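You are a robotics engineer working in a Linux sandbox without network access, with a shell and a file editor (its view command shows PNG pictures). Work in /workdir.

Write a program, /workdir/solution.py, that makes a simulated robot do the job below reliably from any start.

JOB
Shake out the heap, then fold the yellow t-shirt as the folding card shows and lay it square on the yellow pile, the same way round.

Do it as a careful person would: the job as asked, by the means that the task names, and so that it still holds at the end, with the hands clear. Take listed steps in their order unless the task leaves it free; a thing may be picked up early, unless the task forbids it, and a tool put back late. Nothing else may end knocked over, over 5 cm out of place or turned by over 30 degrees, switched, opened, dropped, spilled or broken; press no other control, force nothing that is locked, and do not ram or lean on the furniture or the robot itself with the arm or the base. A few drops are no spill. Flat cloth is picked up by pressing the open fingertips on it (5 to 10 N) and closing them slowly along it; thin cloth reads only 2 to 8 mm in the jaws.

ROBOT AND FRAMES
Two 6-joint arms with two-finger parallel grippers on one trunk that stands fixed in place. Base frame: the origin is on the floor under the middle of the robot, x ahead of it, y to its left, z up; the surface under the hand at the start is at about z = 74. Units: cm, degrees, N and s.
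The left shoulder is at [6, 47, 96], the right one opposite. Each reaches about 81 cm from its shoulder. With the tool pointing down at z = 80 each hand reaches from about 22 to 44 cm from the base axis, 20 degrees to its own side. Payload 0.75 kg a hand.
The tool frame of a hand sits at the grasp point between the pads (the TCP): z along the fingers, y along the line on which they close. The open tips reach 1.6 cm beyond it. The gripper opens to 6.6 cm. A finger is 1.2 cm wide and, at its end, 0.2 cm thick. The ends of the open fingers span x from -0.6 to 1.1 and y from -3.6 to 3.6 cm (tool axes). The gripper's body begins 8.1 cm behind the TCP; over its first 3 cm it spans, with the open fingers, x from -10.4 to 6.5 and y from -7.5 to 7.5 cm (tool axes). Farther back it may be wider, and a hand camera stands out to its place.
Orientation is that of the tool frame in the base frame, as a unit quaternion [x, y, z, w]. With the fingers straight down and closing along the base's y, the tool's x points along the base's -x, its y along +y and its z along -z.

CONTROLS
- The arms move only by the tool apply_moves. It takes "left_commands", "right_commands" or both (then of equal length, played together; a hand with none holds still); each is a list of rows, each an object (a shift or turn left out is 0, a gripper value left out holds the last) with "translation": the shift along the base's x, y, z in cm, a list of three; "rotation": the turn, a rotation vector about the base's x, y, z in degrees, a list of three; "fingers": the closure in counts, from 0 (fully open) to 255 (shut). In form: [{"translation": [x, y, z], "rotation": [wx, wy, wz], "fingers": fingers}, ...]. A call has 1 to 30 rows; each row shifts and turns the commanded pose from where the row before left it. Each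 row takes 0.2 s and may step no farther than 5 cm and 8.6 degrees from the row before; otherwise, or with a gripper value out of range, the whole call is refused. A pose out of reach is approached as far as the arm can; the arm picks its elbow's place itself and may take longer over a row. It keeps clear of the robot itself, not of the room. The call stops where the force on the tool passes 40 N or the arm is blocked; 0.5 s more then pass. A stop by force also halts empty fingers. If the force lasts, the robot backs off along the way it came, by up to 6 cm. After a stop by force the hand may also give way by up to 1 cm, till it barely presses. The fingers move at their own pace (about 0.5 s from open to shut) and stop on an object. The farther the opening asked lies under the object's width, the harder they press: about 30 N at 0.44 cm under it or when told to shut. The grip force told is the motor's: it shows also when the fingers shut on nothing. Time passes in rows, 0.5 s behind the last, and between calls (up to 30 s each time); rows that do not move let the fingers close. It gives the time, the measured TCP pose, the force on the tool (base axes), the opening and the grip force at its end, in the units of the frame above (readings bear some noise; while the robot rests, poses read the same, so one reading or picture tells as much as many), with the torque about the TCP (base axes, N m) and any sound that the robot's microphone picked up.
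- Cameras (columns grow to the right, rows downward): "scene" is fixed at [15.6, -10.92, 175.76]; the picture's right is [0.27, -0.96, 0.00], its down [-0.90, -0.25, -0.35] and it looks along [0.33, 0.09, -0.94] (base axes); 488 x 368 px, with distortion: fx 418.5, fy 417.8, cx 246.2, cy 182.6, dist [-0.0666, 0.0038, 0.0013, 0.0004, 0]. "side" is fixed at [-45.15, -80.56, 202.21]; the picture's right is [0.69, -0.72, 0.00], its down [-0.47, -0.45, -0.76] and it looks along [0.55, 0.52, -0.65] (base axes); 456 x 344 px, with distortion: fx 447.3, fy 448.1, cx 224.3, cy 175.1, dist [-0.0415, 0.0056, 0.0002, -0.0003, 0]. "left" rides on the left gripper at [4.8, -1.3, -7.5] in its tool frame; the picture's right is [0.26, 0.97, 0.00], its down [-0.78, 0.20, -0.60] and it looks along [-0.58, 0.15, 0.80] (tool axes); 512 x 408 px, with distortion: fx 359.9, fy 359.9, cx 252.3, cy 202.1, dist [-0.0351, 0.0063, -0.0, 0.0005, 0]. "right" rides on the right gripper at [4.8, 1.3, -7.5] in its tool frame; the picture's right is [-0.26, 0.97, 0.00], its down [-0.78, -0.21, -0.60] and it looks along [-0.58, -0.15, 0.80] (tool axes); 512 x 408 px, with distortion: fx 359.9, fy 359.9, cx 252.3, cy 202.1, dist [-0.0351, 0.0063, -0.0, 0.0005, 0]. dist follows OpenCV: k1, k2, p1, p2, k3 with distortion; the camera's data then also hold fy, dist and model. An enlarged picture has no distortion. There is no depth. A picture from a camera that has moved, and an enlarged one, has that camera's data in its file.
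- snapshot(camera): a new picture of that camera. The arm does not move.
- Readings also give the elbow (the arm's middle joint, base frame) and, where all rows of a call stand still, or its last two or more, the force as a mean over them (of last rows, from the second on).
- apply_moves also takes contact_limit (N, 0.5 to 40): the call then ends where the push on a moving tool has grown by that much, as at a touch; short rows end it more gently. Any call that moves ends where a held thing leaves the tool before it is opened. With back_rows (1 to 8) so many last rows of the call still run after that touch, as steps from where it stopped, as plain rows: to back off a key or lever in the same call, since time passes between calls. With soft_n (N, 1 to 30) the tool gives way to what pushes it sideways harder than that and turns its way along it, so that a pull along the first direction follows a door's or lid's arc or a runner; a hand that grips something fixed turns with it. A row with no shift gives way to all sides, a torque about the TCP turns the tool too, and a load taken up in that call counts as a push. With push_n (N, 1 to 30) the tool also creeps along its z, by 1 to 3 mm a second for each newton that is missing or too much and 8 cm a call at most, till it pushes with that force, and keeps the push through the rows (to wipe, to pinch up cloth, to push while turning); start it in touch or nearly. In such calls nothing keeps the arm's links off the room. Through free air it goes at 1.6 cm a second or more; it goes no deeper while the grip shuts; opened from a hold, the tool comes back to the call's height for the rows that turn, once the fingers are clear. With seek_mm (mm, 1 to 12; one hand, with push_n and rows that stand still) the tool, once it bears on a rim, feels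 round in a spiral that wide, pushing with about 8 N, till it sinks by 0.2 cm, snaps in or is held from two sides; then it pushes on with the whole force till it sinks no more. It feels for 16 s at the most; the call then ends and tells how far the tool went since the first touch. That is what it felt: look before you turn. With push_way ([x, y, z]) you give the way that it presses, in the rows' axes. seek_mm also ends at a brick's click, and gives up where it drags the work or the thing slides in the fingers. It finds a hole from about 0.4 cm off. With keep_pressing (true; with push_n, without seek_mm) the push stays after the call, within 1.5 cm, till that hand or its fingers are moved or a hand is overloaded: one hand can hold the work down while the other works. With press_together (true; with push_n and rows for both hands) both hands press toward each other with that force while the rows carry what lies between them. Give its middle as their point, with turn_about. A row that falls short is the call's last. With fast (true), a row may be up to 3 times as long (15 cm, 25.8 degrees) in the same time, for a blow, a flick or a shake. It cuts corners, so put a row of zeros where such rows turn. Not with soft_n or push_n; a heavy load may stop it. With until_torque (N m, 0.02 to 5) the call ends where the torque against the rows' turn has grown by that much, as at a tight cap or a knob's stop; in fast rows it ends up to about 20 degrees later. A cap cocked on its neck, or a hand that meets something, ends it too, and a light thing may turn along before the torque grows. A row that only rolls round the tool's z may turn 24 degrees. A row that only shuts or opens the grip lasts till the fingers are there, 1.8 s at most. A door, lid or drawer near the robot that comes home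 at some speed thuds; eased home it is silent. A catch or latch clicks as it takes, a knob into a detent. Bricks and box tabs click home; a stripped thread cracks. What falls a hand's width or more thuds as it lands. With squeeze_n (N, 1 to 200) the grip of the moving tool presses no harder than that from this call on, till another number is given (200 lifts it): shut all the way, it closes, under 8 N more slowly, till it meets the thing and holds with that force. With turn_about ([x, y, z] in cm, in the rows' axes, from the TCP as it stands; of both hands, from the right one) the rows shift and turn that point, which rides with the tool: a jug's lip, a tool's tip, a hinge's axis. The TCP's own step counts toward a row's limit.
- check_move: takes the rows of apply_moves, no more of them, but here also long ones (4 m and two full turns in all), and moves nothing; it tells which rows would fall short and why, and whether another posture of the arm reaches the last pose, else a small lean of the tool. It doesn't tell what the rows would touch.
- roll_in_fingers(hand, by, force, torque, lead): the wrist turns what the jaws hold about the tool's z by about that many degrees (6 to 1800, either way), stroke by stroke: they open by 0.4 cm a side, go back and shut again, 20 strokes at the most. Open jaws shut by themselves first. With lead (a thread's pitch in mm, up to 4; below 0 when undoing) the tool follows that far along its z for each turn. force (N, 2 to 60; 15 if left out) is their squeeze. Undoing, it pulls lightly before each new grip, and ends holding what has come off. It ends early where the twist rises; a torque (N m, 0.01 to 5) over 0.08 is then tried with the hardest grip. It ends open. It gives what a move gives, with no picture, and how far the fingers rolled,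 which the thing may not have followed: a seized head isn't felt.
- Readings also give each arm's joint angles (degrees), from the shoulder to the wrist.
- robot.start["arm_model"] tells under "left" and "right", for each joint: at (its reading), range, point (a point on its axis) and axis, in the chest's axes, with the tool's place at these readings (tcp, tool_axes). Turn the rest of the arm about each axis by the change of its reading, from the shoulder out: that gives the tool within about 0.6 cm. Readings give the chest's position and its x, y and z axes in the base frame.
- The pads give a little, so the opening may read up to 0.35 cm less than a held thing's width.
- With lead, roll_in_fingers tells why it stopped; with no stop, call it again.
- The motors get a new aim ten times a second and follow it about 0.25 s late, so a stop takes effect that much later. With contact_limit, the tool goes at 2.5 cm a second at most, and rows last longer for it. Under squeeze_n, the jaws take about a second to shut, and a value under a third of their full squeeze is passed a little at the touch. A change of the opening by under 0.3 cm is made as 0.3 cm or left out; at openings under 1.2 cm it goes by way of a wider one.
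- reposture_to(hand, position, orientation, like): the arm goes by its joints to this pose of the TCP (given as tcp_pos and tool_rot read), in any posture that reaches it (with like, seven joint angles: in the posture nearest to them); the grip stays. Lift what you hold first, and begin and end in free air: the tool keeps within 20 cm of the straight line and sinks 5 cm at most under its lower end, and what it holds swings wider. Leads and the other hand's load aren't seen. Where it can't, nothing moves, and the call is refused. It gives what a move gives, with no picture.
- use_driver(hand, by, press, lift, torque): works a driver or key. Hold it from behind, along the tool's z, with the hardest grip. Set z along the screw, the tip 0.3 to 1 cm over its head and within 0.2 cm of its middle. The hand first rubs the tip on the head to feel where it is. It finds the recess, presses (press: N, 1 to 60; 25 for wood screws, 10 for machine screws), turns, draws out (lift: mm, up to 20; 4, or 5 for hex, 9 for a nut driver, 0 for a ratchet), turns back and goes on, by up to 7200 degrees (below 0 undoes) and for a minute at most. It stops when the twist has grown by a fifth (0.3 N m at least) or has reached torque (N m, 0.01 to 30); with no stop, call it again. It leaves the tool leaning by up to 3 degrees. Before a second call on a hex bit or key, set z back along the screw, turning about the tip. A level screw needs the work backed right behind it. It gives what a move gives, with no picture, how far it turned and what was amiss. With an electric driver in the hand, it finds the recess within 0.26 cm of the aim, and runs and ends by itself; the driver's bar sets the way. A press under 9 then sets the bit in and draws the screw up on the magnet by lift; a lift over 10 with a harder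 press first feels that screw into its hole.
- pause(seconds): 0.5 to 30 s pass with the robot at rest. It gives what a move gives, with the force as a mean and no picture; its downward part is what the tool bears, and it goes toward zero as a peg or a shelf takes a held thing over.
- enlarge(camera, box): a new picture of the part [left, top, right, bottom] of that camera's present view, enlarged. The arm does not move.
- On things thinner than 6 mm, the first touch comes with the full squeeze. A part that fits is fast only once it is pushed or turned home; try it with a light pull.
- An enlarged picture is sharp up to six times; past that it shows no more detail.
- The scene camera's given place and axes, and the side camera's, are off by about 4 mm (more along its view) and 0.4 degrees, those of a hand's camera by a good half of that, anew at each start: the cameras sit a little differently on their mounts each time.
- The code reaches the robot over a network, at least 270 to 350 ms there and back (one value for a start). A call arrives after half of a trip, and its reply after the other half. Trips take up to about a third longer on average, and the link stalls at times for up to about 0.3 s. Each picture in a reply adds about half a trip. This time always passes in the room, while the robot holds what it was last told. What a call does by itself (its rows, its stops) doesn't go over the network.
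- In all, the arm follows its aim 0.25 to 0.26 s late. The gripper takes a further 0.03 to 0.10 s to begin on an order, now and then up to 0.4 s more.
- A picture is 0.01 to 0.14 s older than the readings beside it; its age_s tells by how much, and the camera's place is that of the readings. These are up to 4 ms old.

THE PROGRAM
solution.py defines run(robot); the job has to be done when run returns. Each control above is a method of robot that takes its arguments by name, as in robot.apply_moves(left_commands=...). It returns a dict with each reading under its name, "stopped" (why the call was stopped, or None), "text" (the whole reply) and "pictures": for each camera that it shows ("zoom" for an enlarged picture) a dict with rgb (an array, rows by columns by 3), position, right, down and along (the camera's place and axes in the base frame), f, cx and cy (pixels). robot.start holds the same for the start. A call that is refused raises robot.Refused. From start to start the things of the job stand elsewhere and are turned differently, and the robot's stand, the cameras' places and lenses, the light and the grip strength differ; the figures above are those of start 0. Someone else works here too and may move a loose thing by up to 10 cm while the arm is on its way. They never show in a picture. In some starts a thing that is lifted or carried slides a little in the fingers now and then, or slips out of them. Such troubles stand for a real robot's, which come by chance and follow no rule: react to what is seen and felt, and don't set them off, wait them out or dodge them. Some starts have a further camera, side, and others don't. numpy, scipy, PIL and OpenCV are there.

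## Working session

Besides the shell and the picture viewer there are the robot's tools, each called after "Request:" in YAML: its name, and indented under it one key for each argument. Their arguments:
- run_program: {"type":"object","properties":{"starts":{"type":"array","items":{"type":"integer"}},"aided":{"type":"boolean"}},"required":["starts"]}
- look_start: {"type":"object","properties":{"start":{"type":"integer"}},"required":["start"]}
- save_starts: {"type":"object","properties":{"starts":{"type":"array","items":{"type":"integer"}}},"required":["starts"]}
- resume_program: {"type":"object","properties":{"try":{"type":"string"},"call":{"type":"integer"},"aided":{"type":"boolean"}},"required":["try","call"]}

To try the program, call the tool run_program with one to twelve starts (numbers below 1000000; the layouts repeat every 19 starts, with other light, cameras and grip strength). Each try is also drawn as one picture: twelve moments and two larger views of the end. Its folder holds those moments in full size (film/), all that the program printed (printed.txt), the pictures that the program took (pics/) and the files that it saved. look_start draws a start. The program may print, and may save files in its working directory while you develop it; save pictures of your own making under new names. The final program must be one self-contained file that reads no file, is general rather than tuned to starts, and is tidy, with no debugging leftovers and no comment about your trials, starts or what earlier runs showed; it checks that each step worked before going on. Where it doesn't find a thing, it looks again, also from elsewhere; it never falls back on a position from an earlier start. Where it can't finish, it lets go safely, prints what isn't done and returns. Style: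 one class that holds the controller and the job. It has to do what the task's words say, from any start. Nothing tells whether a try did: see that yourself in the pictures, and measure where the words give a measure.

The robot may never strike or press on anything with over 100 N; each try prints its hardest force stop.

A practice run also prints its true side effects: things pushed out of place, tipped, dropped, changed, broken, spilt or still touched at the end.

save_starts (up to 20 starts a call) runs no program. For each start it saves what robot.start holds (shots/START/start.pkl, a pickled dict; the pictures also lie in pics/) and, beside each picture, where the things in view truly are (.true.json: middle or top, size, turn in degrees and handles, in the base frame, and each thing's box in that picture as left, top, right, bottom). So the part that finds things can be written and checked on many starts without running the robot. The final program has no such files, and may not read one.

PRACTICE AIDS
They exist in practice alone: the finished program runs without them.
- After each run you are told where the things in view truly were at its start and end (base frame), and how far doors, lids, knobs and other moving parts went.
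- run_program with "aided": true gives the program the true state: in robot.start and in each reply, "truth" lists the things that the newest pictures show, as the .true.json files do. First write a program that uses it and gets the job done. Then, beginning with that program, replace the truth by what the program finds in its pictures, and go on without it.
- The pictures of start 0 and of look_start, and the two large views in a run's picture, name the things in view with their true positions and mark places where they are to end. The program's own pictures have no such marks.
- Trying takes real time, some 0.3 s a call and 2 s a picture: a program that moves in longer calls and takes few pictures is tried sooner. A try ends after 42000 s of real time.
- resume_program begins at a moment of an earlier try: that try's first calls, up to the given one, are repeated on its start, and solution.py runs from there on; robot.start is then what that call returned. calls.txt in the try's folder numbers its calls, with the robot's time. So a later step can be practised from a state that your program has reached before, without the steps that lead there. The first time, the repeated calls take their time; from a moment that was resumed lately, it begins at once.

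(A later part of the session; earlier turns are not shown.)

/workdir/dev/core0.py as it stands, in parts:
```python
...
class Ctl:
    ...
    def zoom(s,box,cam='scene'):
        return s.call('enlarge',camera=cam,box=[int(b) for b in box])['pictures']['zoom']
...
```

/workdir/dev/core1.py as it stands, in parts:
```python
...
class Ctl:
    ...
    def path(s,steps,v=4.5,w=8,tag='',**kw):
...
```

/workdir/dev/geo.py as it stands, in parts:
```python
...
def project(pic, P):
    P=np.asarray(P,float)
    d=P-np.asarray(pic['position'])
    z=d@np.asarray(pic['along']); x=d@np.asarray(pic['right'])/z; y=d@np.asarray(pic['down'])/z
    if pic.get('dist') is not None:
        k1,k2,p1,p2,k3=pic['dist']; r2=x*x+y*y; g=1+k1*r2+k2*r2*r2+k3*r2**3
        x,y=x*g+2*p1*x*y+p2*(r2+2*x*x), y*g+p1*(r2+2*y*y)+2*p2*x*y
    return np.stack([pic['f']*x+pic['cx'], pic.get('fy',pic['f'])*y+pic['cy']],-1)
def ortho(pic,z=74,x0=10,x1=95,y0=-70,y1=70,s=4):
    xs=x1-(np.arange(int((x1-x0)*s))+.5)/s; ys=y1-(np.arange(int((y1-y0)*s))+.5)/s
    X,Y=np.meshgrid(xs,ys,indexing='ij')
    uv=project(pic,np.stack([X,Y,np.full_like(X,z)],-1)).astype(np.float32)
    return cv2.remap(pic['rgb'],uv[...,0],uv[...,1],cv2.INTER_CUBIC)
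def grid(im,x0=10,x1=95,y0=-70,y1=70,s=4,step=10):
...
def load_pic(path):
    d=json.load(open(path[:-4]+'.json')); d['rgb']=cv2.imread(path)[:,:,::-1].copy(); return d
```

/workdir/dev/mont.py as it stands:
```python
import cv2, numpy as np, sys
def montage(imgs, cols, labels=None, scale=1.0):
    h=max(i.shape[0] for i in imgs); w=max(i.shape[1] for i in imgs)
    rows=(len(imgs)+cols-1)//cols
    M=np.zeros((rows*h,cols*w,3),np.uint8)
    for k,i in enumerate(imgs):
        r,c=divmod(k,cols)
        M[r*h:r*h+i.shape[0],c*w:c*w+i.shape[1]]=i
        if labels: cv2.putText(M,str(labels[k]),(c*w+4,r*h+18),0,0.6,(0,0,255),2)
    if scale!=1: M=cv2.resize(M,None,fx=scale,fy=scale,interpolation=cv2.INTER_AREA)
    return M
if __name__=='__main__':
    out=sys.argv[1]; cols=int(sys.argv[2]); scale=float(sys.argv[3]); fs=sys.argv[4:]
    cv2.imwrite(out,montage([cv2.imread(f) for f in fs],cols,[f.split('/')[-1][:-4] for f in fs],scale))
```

```bash
cd /workdir; ls -d runs/* | tail -3; tail -n 30 runs/007*/press.txt
```

```text
runs/007_start26
runs/007_start45
runs/007_start5
==> runs/007_start26/press.txt <==
r [ 33 -24] 0 0.5:1.43/0.2 0:0.94/1.1 -0.4:0.52/0.1 -0.8:0.13/0.5 -1.2:-0.04/8.8
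r [ 33 -24] 35 0.5:10.06/0.5 0:9.83/0.4 -0.4:9.69/0.8 -0.8:9.57/0.8 -1.2:9.19/0.5
r [ 48 -26] 0 0.5:10.78/0.9 0:10.26/0.5 -0.4:9.82/0.9 -0.8:9.51/0.6 -1.2:9.1/1.9
r [ 48 -26] 35 0.5:10.89/1.1 0:10.38/1.3 -0.4:10.01/1.8 -0.8:9.49/1.6 -1.2:9.12/0.8
r [ 60 -22] 6 0.5:10.48/1.1 0:9.98/2.0 -0.4:9.55/0.1 -0.8:9.15/1.9 -1.2:8.79/0.6
r [ 60 -22] 35 0.5:10.59/2.2 0:10.07/1.8 -0.4:9.71/1.0 -0.8:9.1/0.8 -1.2:8.83/0.4
r [ 67 -22] 24 0.5:10.29/1.5 0:9.94/1.2 -0.4:9.42/0.1 -0.8:8.97/0.4 -1.2:8.65/1.1
r [58 -8] 35 0.5:10.35/0.8 0:9.86/0.5 -0.4:9.47/0.6 -0.8:9.07/1.1 -1.2:8.67/0.2
r [60  0] 45 0.5:10.22/1.9 0:9.68/1.3 -0.4:9.3/0.8 -0.8:8.83/0.8 -1.2:8.41/1.2
l [32 20] 0 0.5:0.91/1.5 0:0.41/1.7 -0.4:0.11/6.7 -0.8:0.1/15.0 -1.2:0.09/24.3
l [32 20] 35 0.5:9.06/1.1 0:8.61/1.5 -0.4:8.18/1.6 -0.8:7.75/1.5 -1.2:7.38/1.4
l [59 18] 8 0.5:8.64/1.1 0:8.07/1.2 -0.4:7.71/1.9 -0.8:7.26/-0.2 -1.2:6.7/1.0
l [59 18] 35 0.5:8.58/1.4 0:8.04/1.2 -0.4:7.58/1.1 -0.8:7.29/2.3 -1.2:6.93/1.1
l [62  8] 32 0.5:8.31/1.7 0:7.87/1.6 -0.4:7.26/1.7 -0.8:7.06/1.2 -1.2:6.61/1.2
l [ 30 -18] 36 0.5:8.27/1.9 0:7.78/1.1 -0.4:7.22/1.2 -0.8:7.0/1.6 -1.2:6.53/1.3

==> runs/007_start45/press.txt <==
r [ 33 -24] 0 0.5:1.2/2.0 0:0.72/1.9 -0.4:0.29/0.7 -0.8:-0.03/4.1 -1.2:-0.04/14.6
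r [ 33 -24] 35 0.5:10.09/1.6 0:9.8/0.3 -0.4:9.45/1.3 -0.8:9.05/1.3 -1.2:8.68/1.0
r [ 48 -26] 0 0.5:0.0/1.5 0:0.0/3.9 -0.4:-0.01/6.7 -0.8:-0.01/9.6 -1.2:-0.02/16.8
r [ 48 -26] 35 0.5:0.95/1.3 0:0.63/8.4 -0.4:0.6/21.4 -0.8:0.63/5.2 -1.2:0.64/4.7
r [ 60 -22] 6 0.5:0.31/-0.1 0:0.1/5.6 -0.4:0.09/8.5 -0.8:0.08/13.4 -1.2:0.07/17.2
r [ 60 -22] 35 0.5:0.61/4.3 0:0.59/9.9 -0.4:0.57/17.8 -0.8:0.55/24.5 -1.2:0.61/4.4
r [ 67 -22] 24 0.5:1.0/1.3 0:0.44/2.8 -0.4:0.42/5.5 -0.8:0.4/11.5 -1.2:0.39/17.4
r [58 -8] 35 0.5:1.01/1.6 0:0.56/3.1 -0.4:0.55/6.4 -0.8:0.54/12.3 -1.2:0.53/18.6
r [60  0] 45 0.5:0.67/5.1 0:0.64/8.8 -0.4:0.64/8.7 -0.8:0.62/13.8 -1.2:0.61/14.8
l [32 20] 0 0.5:0.92/0.9 0:0.41/1.0 -0.4:0.12/7.6 -0.8:0.11/16.2 -1.2:0.1/28.8
l [32 20] 35 0.5:8.98/0.9 0:8.55/1.6 -0.4:8.19/2.4 -0.8:7.76/1.0 -1.2:7.39/0.7
l [59 18] 8 0.5:0.28/0.8 0:0.27/0.1 -0.4:0.22/5.2 -0.8:0.23/7.8 -1.2:0.21/12.9
l [59 18] 35 0.5:1.27/0.7 0:0.77/6.3 -0.4:0.76/9.3 -0.8:0.73/16.9 -1.2:0.68/23.7
l [62  8] 32 0.5:1.05/1.3 0:0.71/7.3 -0.4:0.71/9.3 -0.8:0.69/13.7 -1.2:0.7/16.3
l [ 30 -18] 36 0.5:0.66/1.5 0:-0.05/1.2 -0.4:-0.43/2.4 -0.8:-0.66/3.4 -1.2:-1.04/4.5

==> runs/007_start5/press.txt <==
r [ 33 -24] 0 0.5:1.01/1.6 0:0.59/1.7 -0.4:0.25/0.1 -0.8:0.01/10.8 -1.2:0.01/19.1
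r [ 33 -24] 35 0.5:10.24/1.2 0:9.75/1.3 -0.4:9.32/1.1 -0.8:8.87/1.1 -1.2:8.65/1.4
r [ 48 -26] 0 0.5:0.04/-0.3 0:0.04/-0.2 -0.4:0.04/5.4 -0.8:0.03/11.1 -1.2:0.02/17.4
r [ 48 -26] 35 0.5:1.04/2.0 0:0.51/2.1 -0.4:0.51/11.4 -0.8:0.5/21.0 -1.2:0.48/26.4
r [ 60 -22] 6 0.5:0.23/0.3 0:0.1/4.3 -0.4:0.09/7.6 -0.8:0.08/12.8 -1.2:0.08/18.0
r [ 60 -22] 35 0.5:0.77/1.5 0:0.5/5.6 -0.4:0.46/10.0 -0.8:0.47/14.4 -1.2:0.45/20.3
r [ 67 -22] 24 0.5:0.42/-0.1 0:0.33/6.2 -0.4:0.32/11.0 -0.8:0.33/10.3 -1.2:0.31/16.6
r [58 -8] 35 0.5:0.46/1.5 0:0.43/6.0 -0.4:0.42/10.4 -0.8:0.39/13.0 -1.2:0.4/16.3
r [60  0] 45 0.5:0.48/4.0 0:0.47/9.4 -0.4:0.47/10.0 -0.8:0.46/12.1 -1.2:0.45/13.4
l [32 20] 0 0.5:1.18/-0.2 0:0.66/1.5 -0.4:0.2/0.1 -0.8:0.03/10.2 -1.2:0.02/19.3
l [32 20] 35 0.5:1.1/1.5 0:0.6/4.2 -0.4:0.58/23.4 -0.8:0.6/4.1 -1.2:0.6/3.2
l [47 20] 35 0.5:0.61/1.6 0:0.56/12.3 -0.4:0.58/20.6 -0.8:0.56/26.8 -1.2:0.52/31.1
l [59 18] 8 0.5:0.15/5.5 0:0.14/10.0 -0.4:0.13/13.3 -0.8:0.13/17.7 -1.2:0.14/21.0
l [59 18] 35 0.5:0.6/8.8 0:0.55/14.6 -0.4:0.56/18.2 -0.8:0.54/18.5 -1.2:0.54/23.8
l [62  8] 32 0.5:0.52/5.8 0:0.5/10.6 -0.4:0.51/12.6 -0.8:0.51/15.5 -1.2:0.51/18.8
l [ 30 -18] 36 0.5:0.54/7.7 0:0.54/9.6 -0.4:0.51/13.2 -0.8:0.52/16.4 -1.2:0.5/17.7
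```

```bash
cd /workdir; grep -v "     T" runs/007_start26/log.txt | sed -n 18,30p | cut -c1-420; echo; grep -h STOP runs/007*/log.txt | cut -c1-250
python3 - <<'EOF'
import pickle,sys,cv2,numpy as np
sys.path.insert(0,'dev')
from mont import montage
from geo import project
ims=[];L=[]
for s in (5,45):
    out=pickle.load(open(f'runs/007_start{s}/out.pkl','rb'))
    for o in out[:-1]:
        if o['tip'][2]>76 or o['lean']<20: continue
        for cam in('scene','side'):
            if cam not in o['pics']: continue
            p=o['pics'][cam]; im=p['rgb'][:,:,::-1].copy(); u,v=project(p,o['tip'])
            k=p['f']/np.linalg.norm(o['tip']-p['position'])
            cv2.circle(im,(int(u),int(v)),3,(0,0,255),-1); cv2.circle(im,(int(u),int(v)),int(k),(0,0,255),1)
            M=np.float32([[40/k,0,100-u*40/k],[0,40/k,100-v*40/k]])
            ims.append(cv2.warpAffine(im,M,(200,200))); L.append(f"{s}{o['h'][0]}{o['p'][0]},{o['p'][1]} {cam[:2]}")
cv2.imwrite('tmp/a.png',montage(ims,8,L))
EOF
```

```text
[12] up wall 15 t 17.0  
     r [32.51, -24.34, 87.45] err [-0.49 -0.34 -0.15] [1. 2. 0.] F [-0.3, -1.3, -2.1] w 0.0 25.6 q [ 40   9   0 116   2  56  -2]
[13] over wall 17 t 18.9  
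     r [32.01, -24.43, 87.83] err [-0.29  0.17  0.52] [0. 1. 2.] F [0.7, 1.7, -2.1] w 0.0 25.8 q [ 40  -6   0 143  15   9 -16]
[14] down wall 18 t 20.3  
     r [32.41, -24.63, 85.82] err [ 0.11 -0.03  9.01] [1. 0. 0.] F [1.1, 0.3, 1.2] w 0.0 26.0 q [ 40  -2   0 145  39   2 -39]
[15] press wall 19 t 21.7  
     r [32.27, -24.62, 85.37] err [-0.03 -0.02  9.56] [0. 1. 0.] F [0.2, 0.1, 0.5] w 0.0 25.8 q [ 40  -1   0 145  43   2 -44]
[16] press wall 20 t 23.1  
     r [32.27, -24.68, 85.14] err [-0.03 -0.08  9.83] [ 0.  1. -0.] F [0.4, 0.4, 0.4] w 0.0 26.1 q [ 40   0   0 145  46   1 -46]
[17] press wall 21 t 24.6  
     r [32.29, -24.68, 85.0] err [-1.000e-02 -8.000e-02  1.009e+01] [0. 1. 0.] F [-0.2, -0.3, 0.8] w 0.0 26.0 q [ 40   0   0 145  46   1 -46]
[20] press wall 24 t 27.0  

[27] press STOP wall 32 t 36.1 stopped in row 3 (right hand): the force on the tool passed its limit at 42 N (the readings are from after the stop); the commanded pose is now the measured one 
[44] press STOP wall 52 t 55.6 stopped in row 3 (right hand): the force on the tool passed its limit at 41 N (the readings are from after the stop); the commanded pose is now the measured one 
[45] press STOP wall 53 t 56.9 stopped in row 3 (right hand): the force on the tool passed its limit at 51 N (the readings are from after the stop); the commanded pose is now the measured one 
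[67] press STOP wall 79 t 83.3 stopped in row 3 (right hand): the force on the tool passed its limit at 41 N (the readings are from after the stop); the commanded pose is now the measured one 
[127] press STOP wall 301 t 160.0 stopped in row 3 (left hand): the force on the tool passed its limit at 44 N (the readings are from after the stop); the commanded pose is now the measured one 
[27] press STOP wall 32 t 35.6 stopped in row 3 (right hand): the force on the tool passed its limit at 42 N (the readings are from after the stop); the commanded pose is now the measured one 
[122] press STOP wall 304 t 150.9 stopped in row 3 (left hand): the force on the tool passed its limit at 46 N (the readings are from after the stop); the commanded pose is now the measured one 
[123] press STOP wall 304 t 152.2 stopped in row 3 (left hand): the force on the tool passed its limit at 50 N (the readings are from after the stop); the commanded pose is now the measured one 
```

View /workdir/tmp/a.png

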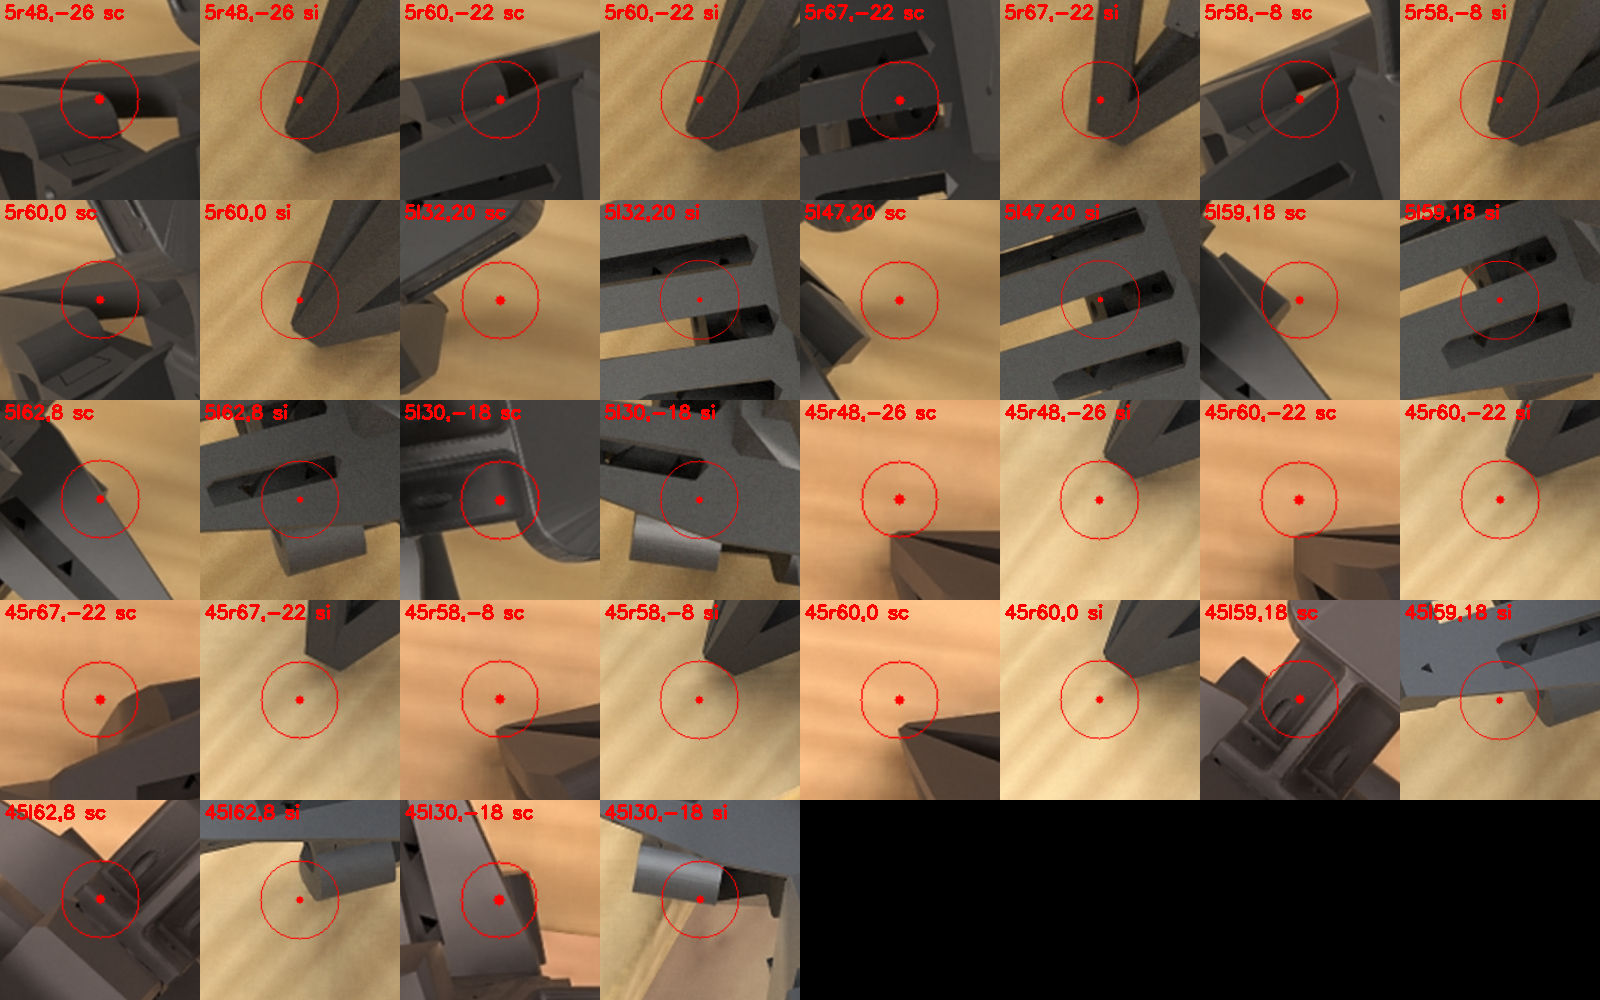

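```bash
cd /workdir; python3 - <<'EOF'
import pickle,sys,cv2,json,numpy as np
sys.path.insert(0,'dev')
from mont import montage
from geo import *
ims=[];L=[]
for s in (0,5,12,15,22,26):
    d=pickle.load(open(f'shots/{s}/start.pkl','rb'))
    kw=dict(x0=15,x1=75,y0=-15,y1=60,s=5,z=77)
    a=ortho(d['pictures']['scene'],**kw); b=ortho(d['pictures']['left'],**kw)
    e=cv2.Canny(cv2.GaussianBlur(a[...,2],(0,0),1),30,60)
    b=b.copy(); b[e>0]=(0,0,255)
    ims.append(b[:,:,::-1]); L.append(s)
cv2.imwrite('tmp/a.png',montage(ims,3,L))
EOF
```

```text
(no output)
```

View /workdir/tmp/a.png

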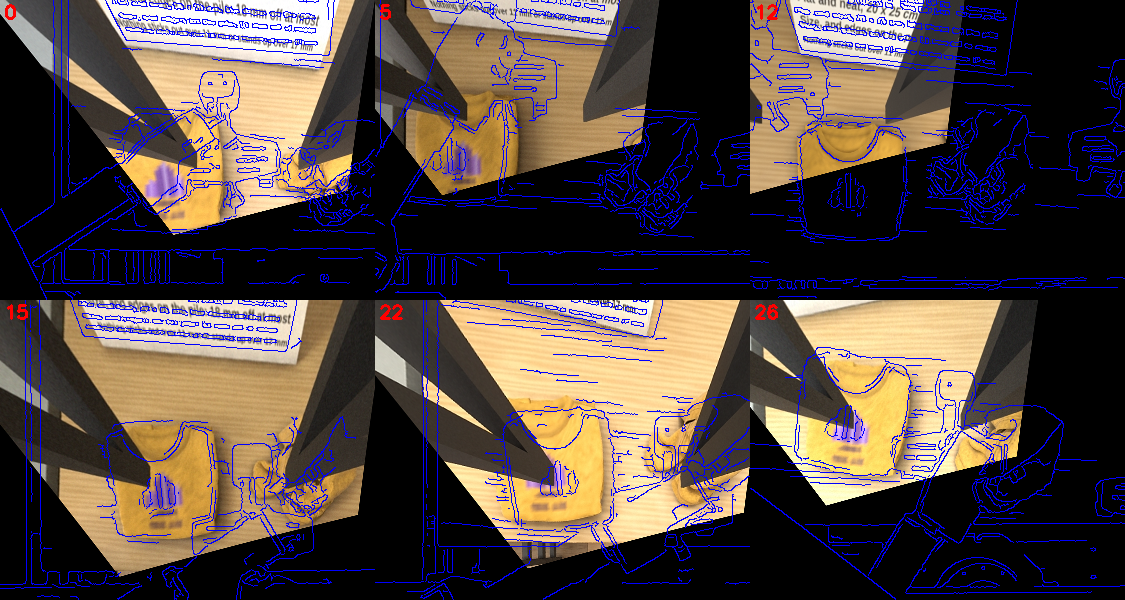

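```bash
cd /workdir; ls runs/006_start11/pics | tail -4; python3 - <<'EOF'
import pickle,sys,cv2,json,glob,numpy as np
sys.path.insert(0,'dev')
from geo import *
from mont import montage
f=sorted(glob.glob('runs/006_start11/pics/*zoom.png'))[-1]
p=load_pic(f)
S=np.array([31.2,5.6]);S2=np.array([63.1,-35.4]); c=(S+S2)/2; u=(S2-S)/np.linalg.norm(S2-S); v=np.array([-u[1],u[0]])
s=14
U,V=np.meshgrid(np.arange(-30*s,30*s)/s,np.arange(16*s,-40*s,-1)/s)
P=c+U[...,None]*u+V[...,None]*v
uv=project(p,np.dstack([P,np.full(U.shape,74.3)])).astype(np.float32)
im=cv2.remap(p['rgb'],uv[...,0],uv[...,1],cv2.INTER_CUBIC)[:,:,::-1].copy()
for a in range(-30,30,5):
    cv2.putText(im,str(a),((a+30)*s-6,12),0,.4,(255,0,0))
    for b in range(-35,16,5):
        cv2.circle(im,((a+30)*s,(16-b)*s),1,(255,0,0),-1); cv2.putText(im,str(b),(0,(16-b)*s+4),0,.4,(255,0,0))
f=sorted(glob.glob('runs/006_start9/pics/*zoom.png'))[-1]
im2=grid(ortho(load_pic(f),z=74.3,x0=22,x1=68,y0=-52,y1=14,s=14)[:,:,::-1],x0=22,x1=68,y0=-52,y1=14,s=14,step=5)
cv2.imwrite('tmp/a.png',montage([im,im2],2))
EOF
```

```text
034_side.json
034_side.png
038_zoom.json
038_zoom.png
```

View /workdir/tmp/a.png

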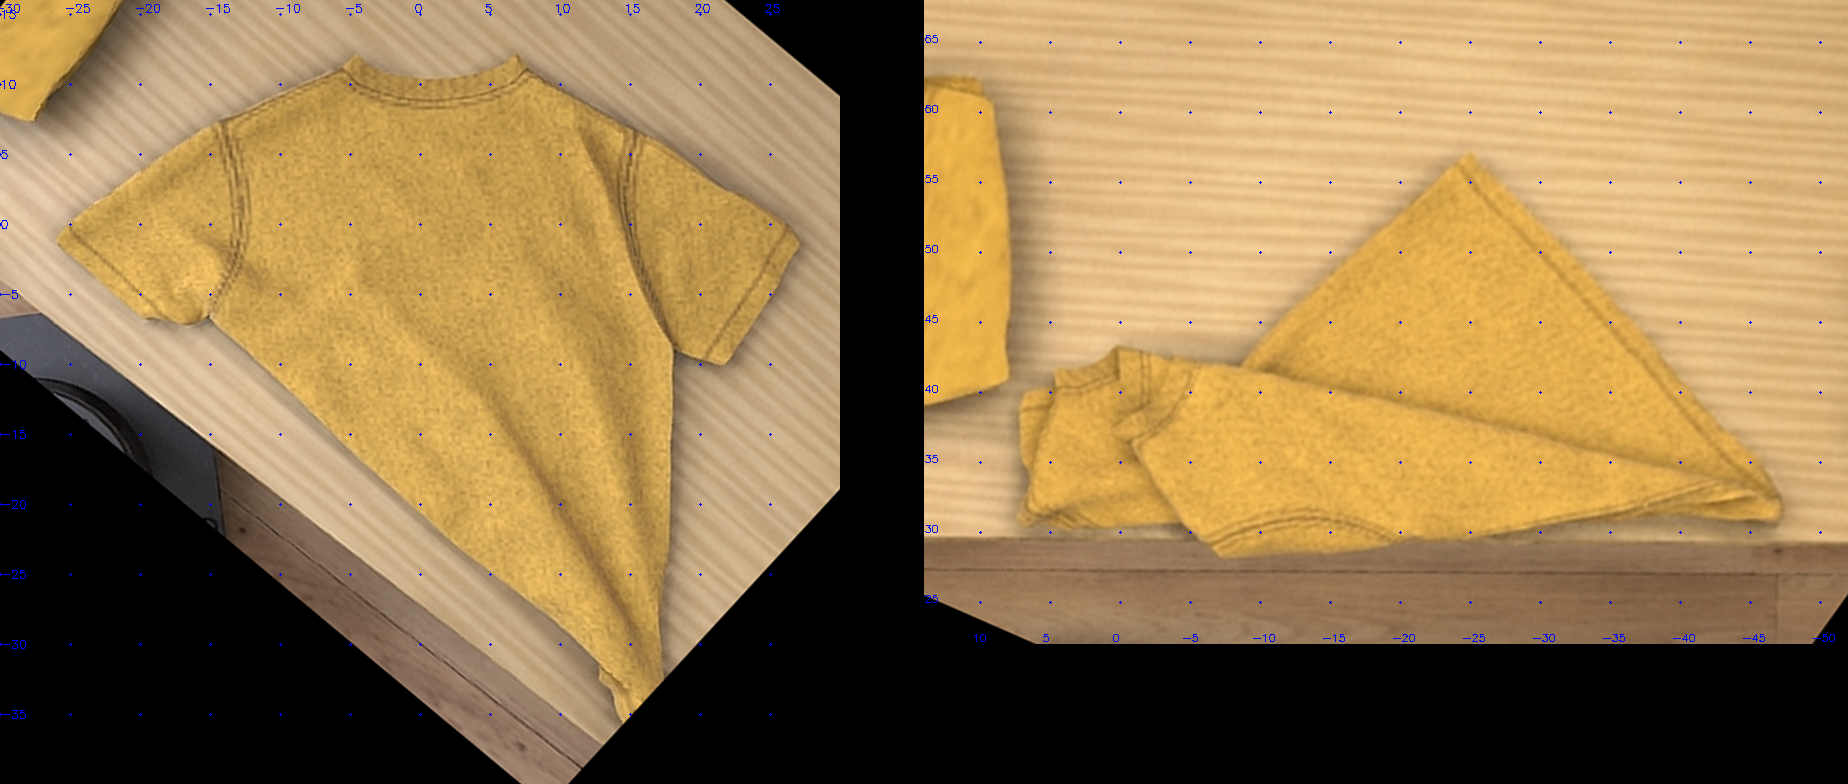

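```bash
cd /workdir; ls; ls dev runs; cat dev/core1.py
```

```text
dev
pics
runs
shots
solution.py
start0
tmp
dev:
core0.py
core1.py
e1.py
e2.py
e3.py
e4.py
geo.py
mock.py
mont.py

runs:
002_start0
003_start0
004_start0
004_start11
004_start15
004_start3
004_start6
004_start9
006_start0
006_start11
006_start27
006_start3
006_start6
006_start9
007_start26
007_start45
007_start5
import time, os, sys, pickle
import numpy as np, cv2
from scipy import ndimage
from scipy.spatial.transform import Rotation as Rot

HANDS=('left','right')
TABLE=74.0
UP=np.array([0,0,1.])
def unit(v):
    v=np.asarray(v,float); return v/np.linalg.norm(v)
def heading(deg): return np.array([np.cos(np.radians(deg)),np.sin(np.radians(deg)),0.])
def bearing(v): return np.degrees(np.arctan2(v[1],v[0]))
def wrap(a,period=360): return (a+period/2)%period-period/2
def at(p,z): return np.array([p[0],p[1],z],float)
DOWN=Rot.from_quat([0,1,0,0])
def tool(az,lean,roll=0):
    """Fingers leaning out along the bearing az; roll 0 closes across that bearing."""
    return Rot.from_euler('ZYZ',[az,-lean,roll],degrees=True)*DOWN
def project(pic, P):
    d=np.asarray(P,float)-np.asarray(pic['position'])
    z=d@np.asarray(pic['along']); x=d@np.asarray(pic['right'])/z; y=d@np.asarray(pic['down'])/z
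    if pic.get('dist') is not None:
        k1,k2,p1,p2,k3=pic['dist']; r2=x*x+y*y; g=1+k1*r2+k2*r2*r2+k3*r2**3
        x,y=x*g+2*p1*x*y+p2*(r2+2*x*x), y*g+p1*(r2+2*y*y)+2*p2*x*y
    return np.stack([pic['f']*x+pic['cx'], pic.get('fy',pic['f'])*y+pic['cy']],-1)
X1,Y1,PX,NR,NC=90.,60.,5,400,600
def cell(p): p=np.asarray(p,float); return np.stack([(Y1-p[...,1])*PX,(X1-p[...,0])*PX],-1)
def place(c): c=np.asarray(c,float); return np.stack([X1-c[...,1]/PX,Y1-c[...,0]/PX],-1)
GRID=place(np.stack(np.meshgrid(np.arange(NC),np.arange(NR)),-1))
def ortho(pic,z=TABLE+.4):
    uv=project(pic,np.dstack([GRID,np.full(GRID.shape[:2],z)])).astype(np.float32)
    return cv2.remap(pic['rgb'],uv[...,0],uv[...,1],cv2.INTER_LINEAR)
def chroma(im):
    im=cv2.GaussianBlur(im.astype(np.float32),(0,0),.8)+4
    return np.log(im[...,0]*im[...,1])/2-np.log(im[...,2])
def disc(r): n=2*int(round(r*PX))+1; return cv2.getStructuringElement(cv2.MORPH_ELLIPSE,(n,n))

class Ctl:
    def __init__(s,robot):
        s.robot=robot; s.r=robot.start; s.t0=time.time(); s.n=0; s.nv=0
        s.cmd={}; s.S={}
        for h in HANDS:
            s.sync(h)
            m=robot.start['arm_model'][h] if 'arm_model' in robot.start else None
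            s.S[h]=np.array([6,47 if h=='left' else -47,96.])
        s.L=(30.6,30.0,20.0)
        s.lf=open('log.txt','w',buffering=1)
        s.scene=None
    def say(s,*a): print(*a,file=s.lf)
    def pos(s,h): return np.array(s.r[h+'_tcp_pos'])
    def rot(s,h): return Rot.from_quat(s.r[h+'_tool_rot'])
    def width(s,h): return s.r[h+'_gripper_width']
    def sync(s,h): s.cmd[h]=[s.pos(h),s.rot(h)]
    def log(s,tag='',hands=HANDS):
        r=s.r
        s.say(f"[{s.n}] {tag} wall {time.time()-s.t0:.0f} t {r['time_s']}",r['stopped'] or '', r['text'].split('time_s')[0].strip()[:300] if not r['stopped'] else '')
        for h in hands:
            e=(s.rot(h)*s.cmd[h][1].inv()).as_rotvec(degrees=True)
            s.say('    ',h[0],r[h+'_tcp_pos'],'err',np.round(s.pos(h)-s.cmd[h][0],2),np.round(e,0),'F',r[h+'_contact_force'],'w',r[h+'_gripper_width'],r[h+'_grasp_force'],'q',np.round(r[h+'_joint angles']).astype(int))
        for t in r.get('truth') or []:
            if t['name']=='yellow t-shirt': s.say('     T',t['own_corners'],'neck',t['neck'],'open',t['lies_open'],'top',t['top_z'])
    def call(s,name,**kw):
        r=getattr(s.robot,name)(**kw); s.n+=1
        if 'left_tcp_pos' in r: s.r=r
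        return r
    def az(s,h,p): return bearing(np.asarray(p)[:2]-s.S[h][:2])
    def span(s,h,p,R): return np.linalg.norm(np.asarray(p)-s.L[2]*R.apply(UP)-s.S[h])
    def reach(s,h,p,roll=0,least=0,most=120,limit=57.5):
        a=s.az(h,p)
        for lean in np.arange(least,most+1,2.):
            R=tool(a,lean,roll)
            if s.span(h,p,R)<=limit: return R
        return None
    def path(s,steps,v=4.5,w=8,tag='',**kw):
        out={h:[] for h in HANDS if any(h in st for st in steps)}
        for st in steps:
            n=st.get('n',1); tg={}
            for h in out:
                p,R,f=(tuple(st.get(h,()))+(None,)*3)[:3]
                p=s.cmd[h][0] if p is None else np.asarray(p,float); R=s.cmd[h][1] if R is None else R
                tg[h]=(p,R,f)
                n=max(n,int(np.ceil(np.linalg.norm(p-s.cmd[h][0])/st.get('v',v))),int(np.ceil(np.degrees((R*s.cmd[h][1].inv()).magnitude())/w)))
            for h in out:
                p,R,f=tg[h]; p0,R0=s.cmd[h]
                wv=(R*R0.inv()).as_rotvec()
                far=max(s.span(h,p0+(p-p0)*k/n,Rot.from_rotvec(wv*k/n)*R0) for k in range(1,n+1))
                if far>59.3: s.say('!! beyond reach',tag,h,np.round(p,1),round(far,1))
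                row={'translation':((p-p0)/n).tolist(),'rotation':(np.degrees(wv)/n).tolist()}
                if f is not None: row['fingers']=int(f)
                out[h]+=[dict(row) for _ in range(n)]
                s.cmd[h]=[p,R]
        N=len(next(iter(out.values())))
        for i in range(0,N,30):
            s.call('apply_moves',**{h+'_commands':out[h][i:i+30] for h in out},**kw)
            if s.r['stopped']:
                s.log(tag+' STOP',out)
                for h in out: s.sync(h)
                return False
        s.log(tag,out); return True
    def go(s,tag='',n=1,**kw):
        st={h:kw.pop(h) for h in HANDS if h in kw}; st['n']=n
        return s.path([st],tag=tag,**kw)
    def snap(s,cam='scene'):
        p=s.call('snapshot',camera=cam)['pictures'][cam]
        if cam=='scene': s.scene=p
        return p
    def zoom_on(s,pts):
        if s.scene is None: s.snap()
        uv=project(s.scene,np.array(pts,float)); H,W=s.scene['rgb'].shape[:2]
        lo=np.clip(uv.min(0),0,[W-8,H-8]); hi=np.clip(uv.max(0),8,[W,H])
        return s.call('enlarge',camera='scene',box=[int(lo[0]),int(lo[1]),int(hi[0]),int(hi[1])])['pictures']['zoom']
    def zoom_at(s,p,half):
        return s.zoom_on([at(np.asarray(p)[:2]+[i*half,j*half],p[2] if len(p)>2 else TABLE) for i,j in((1,0),(-1,0),(0,1),(0,-1))])
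    def truth(s,name='yellow t-shirt'):
        return [t for t in s.r['truth'] if t['name']==name][0]
    def save(s,name,im):
        s.nv+=1; cv2.imwrite(f'v{s.nv:02d}_{name}.png',im[:,:,::-1])
    def park(s,*hands):
        hands=hands or HANDS
        P={'left':[20,62,104],'right':[20,-66,104]}
        up={h:(at(s.cmd[h][0],max(s.cmd[h][0][2],88)),) for h in hands}
        up={h:(p,s.reach(h,p,least=0) if s.span(h,p,s.cmd[h][1])>58 else None) for h,(p,) in up.items()}
        s.path([dict(up,v=5),{h:(P[h],tool(s.az(h,P[h]),0)) for h in hands}],v=10,w=20,fast=True,tag='park')
    def pinch(s,grips,opening=4.0,force=6,z=TABLE):
        """grips: hand -> (xy, R)"""
        f0=int(255*(1-opening/6.6))
        def tcp(h,height):
            p,R=grips[h]; return at(p,height)-1.6*R.apply(UP)
        s.path([{h:(tcp(h,max(z+12,min(s.cmd[h][0][2],z+16))),grips[h][1],f0) for h in grips}],v=10,w=20,fast=True,tag='over')
        s.path([{h:(tcp(h,z+1.8),) for h in grips}],v=4,tag='down')
        for h in grips: 
            e=tcp(h,z+1.8)-s.pos(h); e[2]=0; s.cmd[h][0]=s.cmd[h][0]-e
        steps=[dict({h:(tcp(h,z+1.8),) for h in grips},n=1),dict({h:() for h in grips},n=6)]
        steps+=[{h:(s.cmd[h][0]*0+tcp(h,z+1.8)+[.002*k,0,0],None,f0+(255-f0)*k/4) for h in grips} for k in (1,2,3,4)]
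        steps+=[dict({h:() for h in grips},n=2)]
        s.path(steps,push_n=force,push_way=[0,0,-1],tag='pinch')
        for h in grips: s.cmd[h][0]=at(s.cmd[h][0],s.pos(h)[2]-.6)
```

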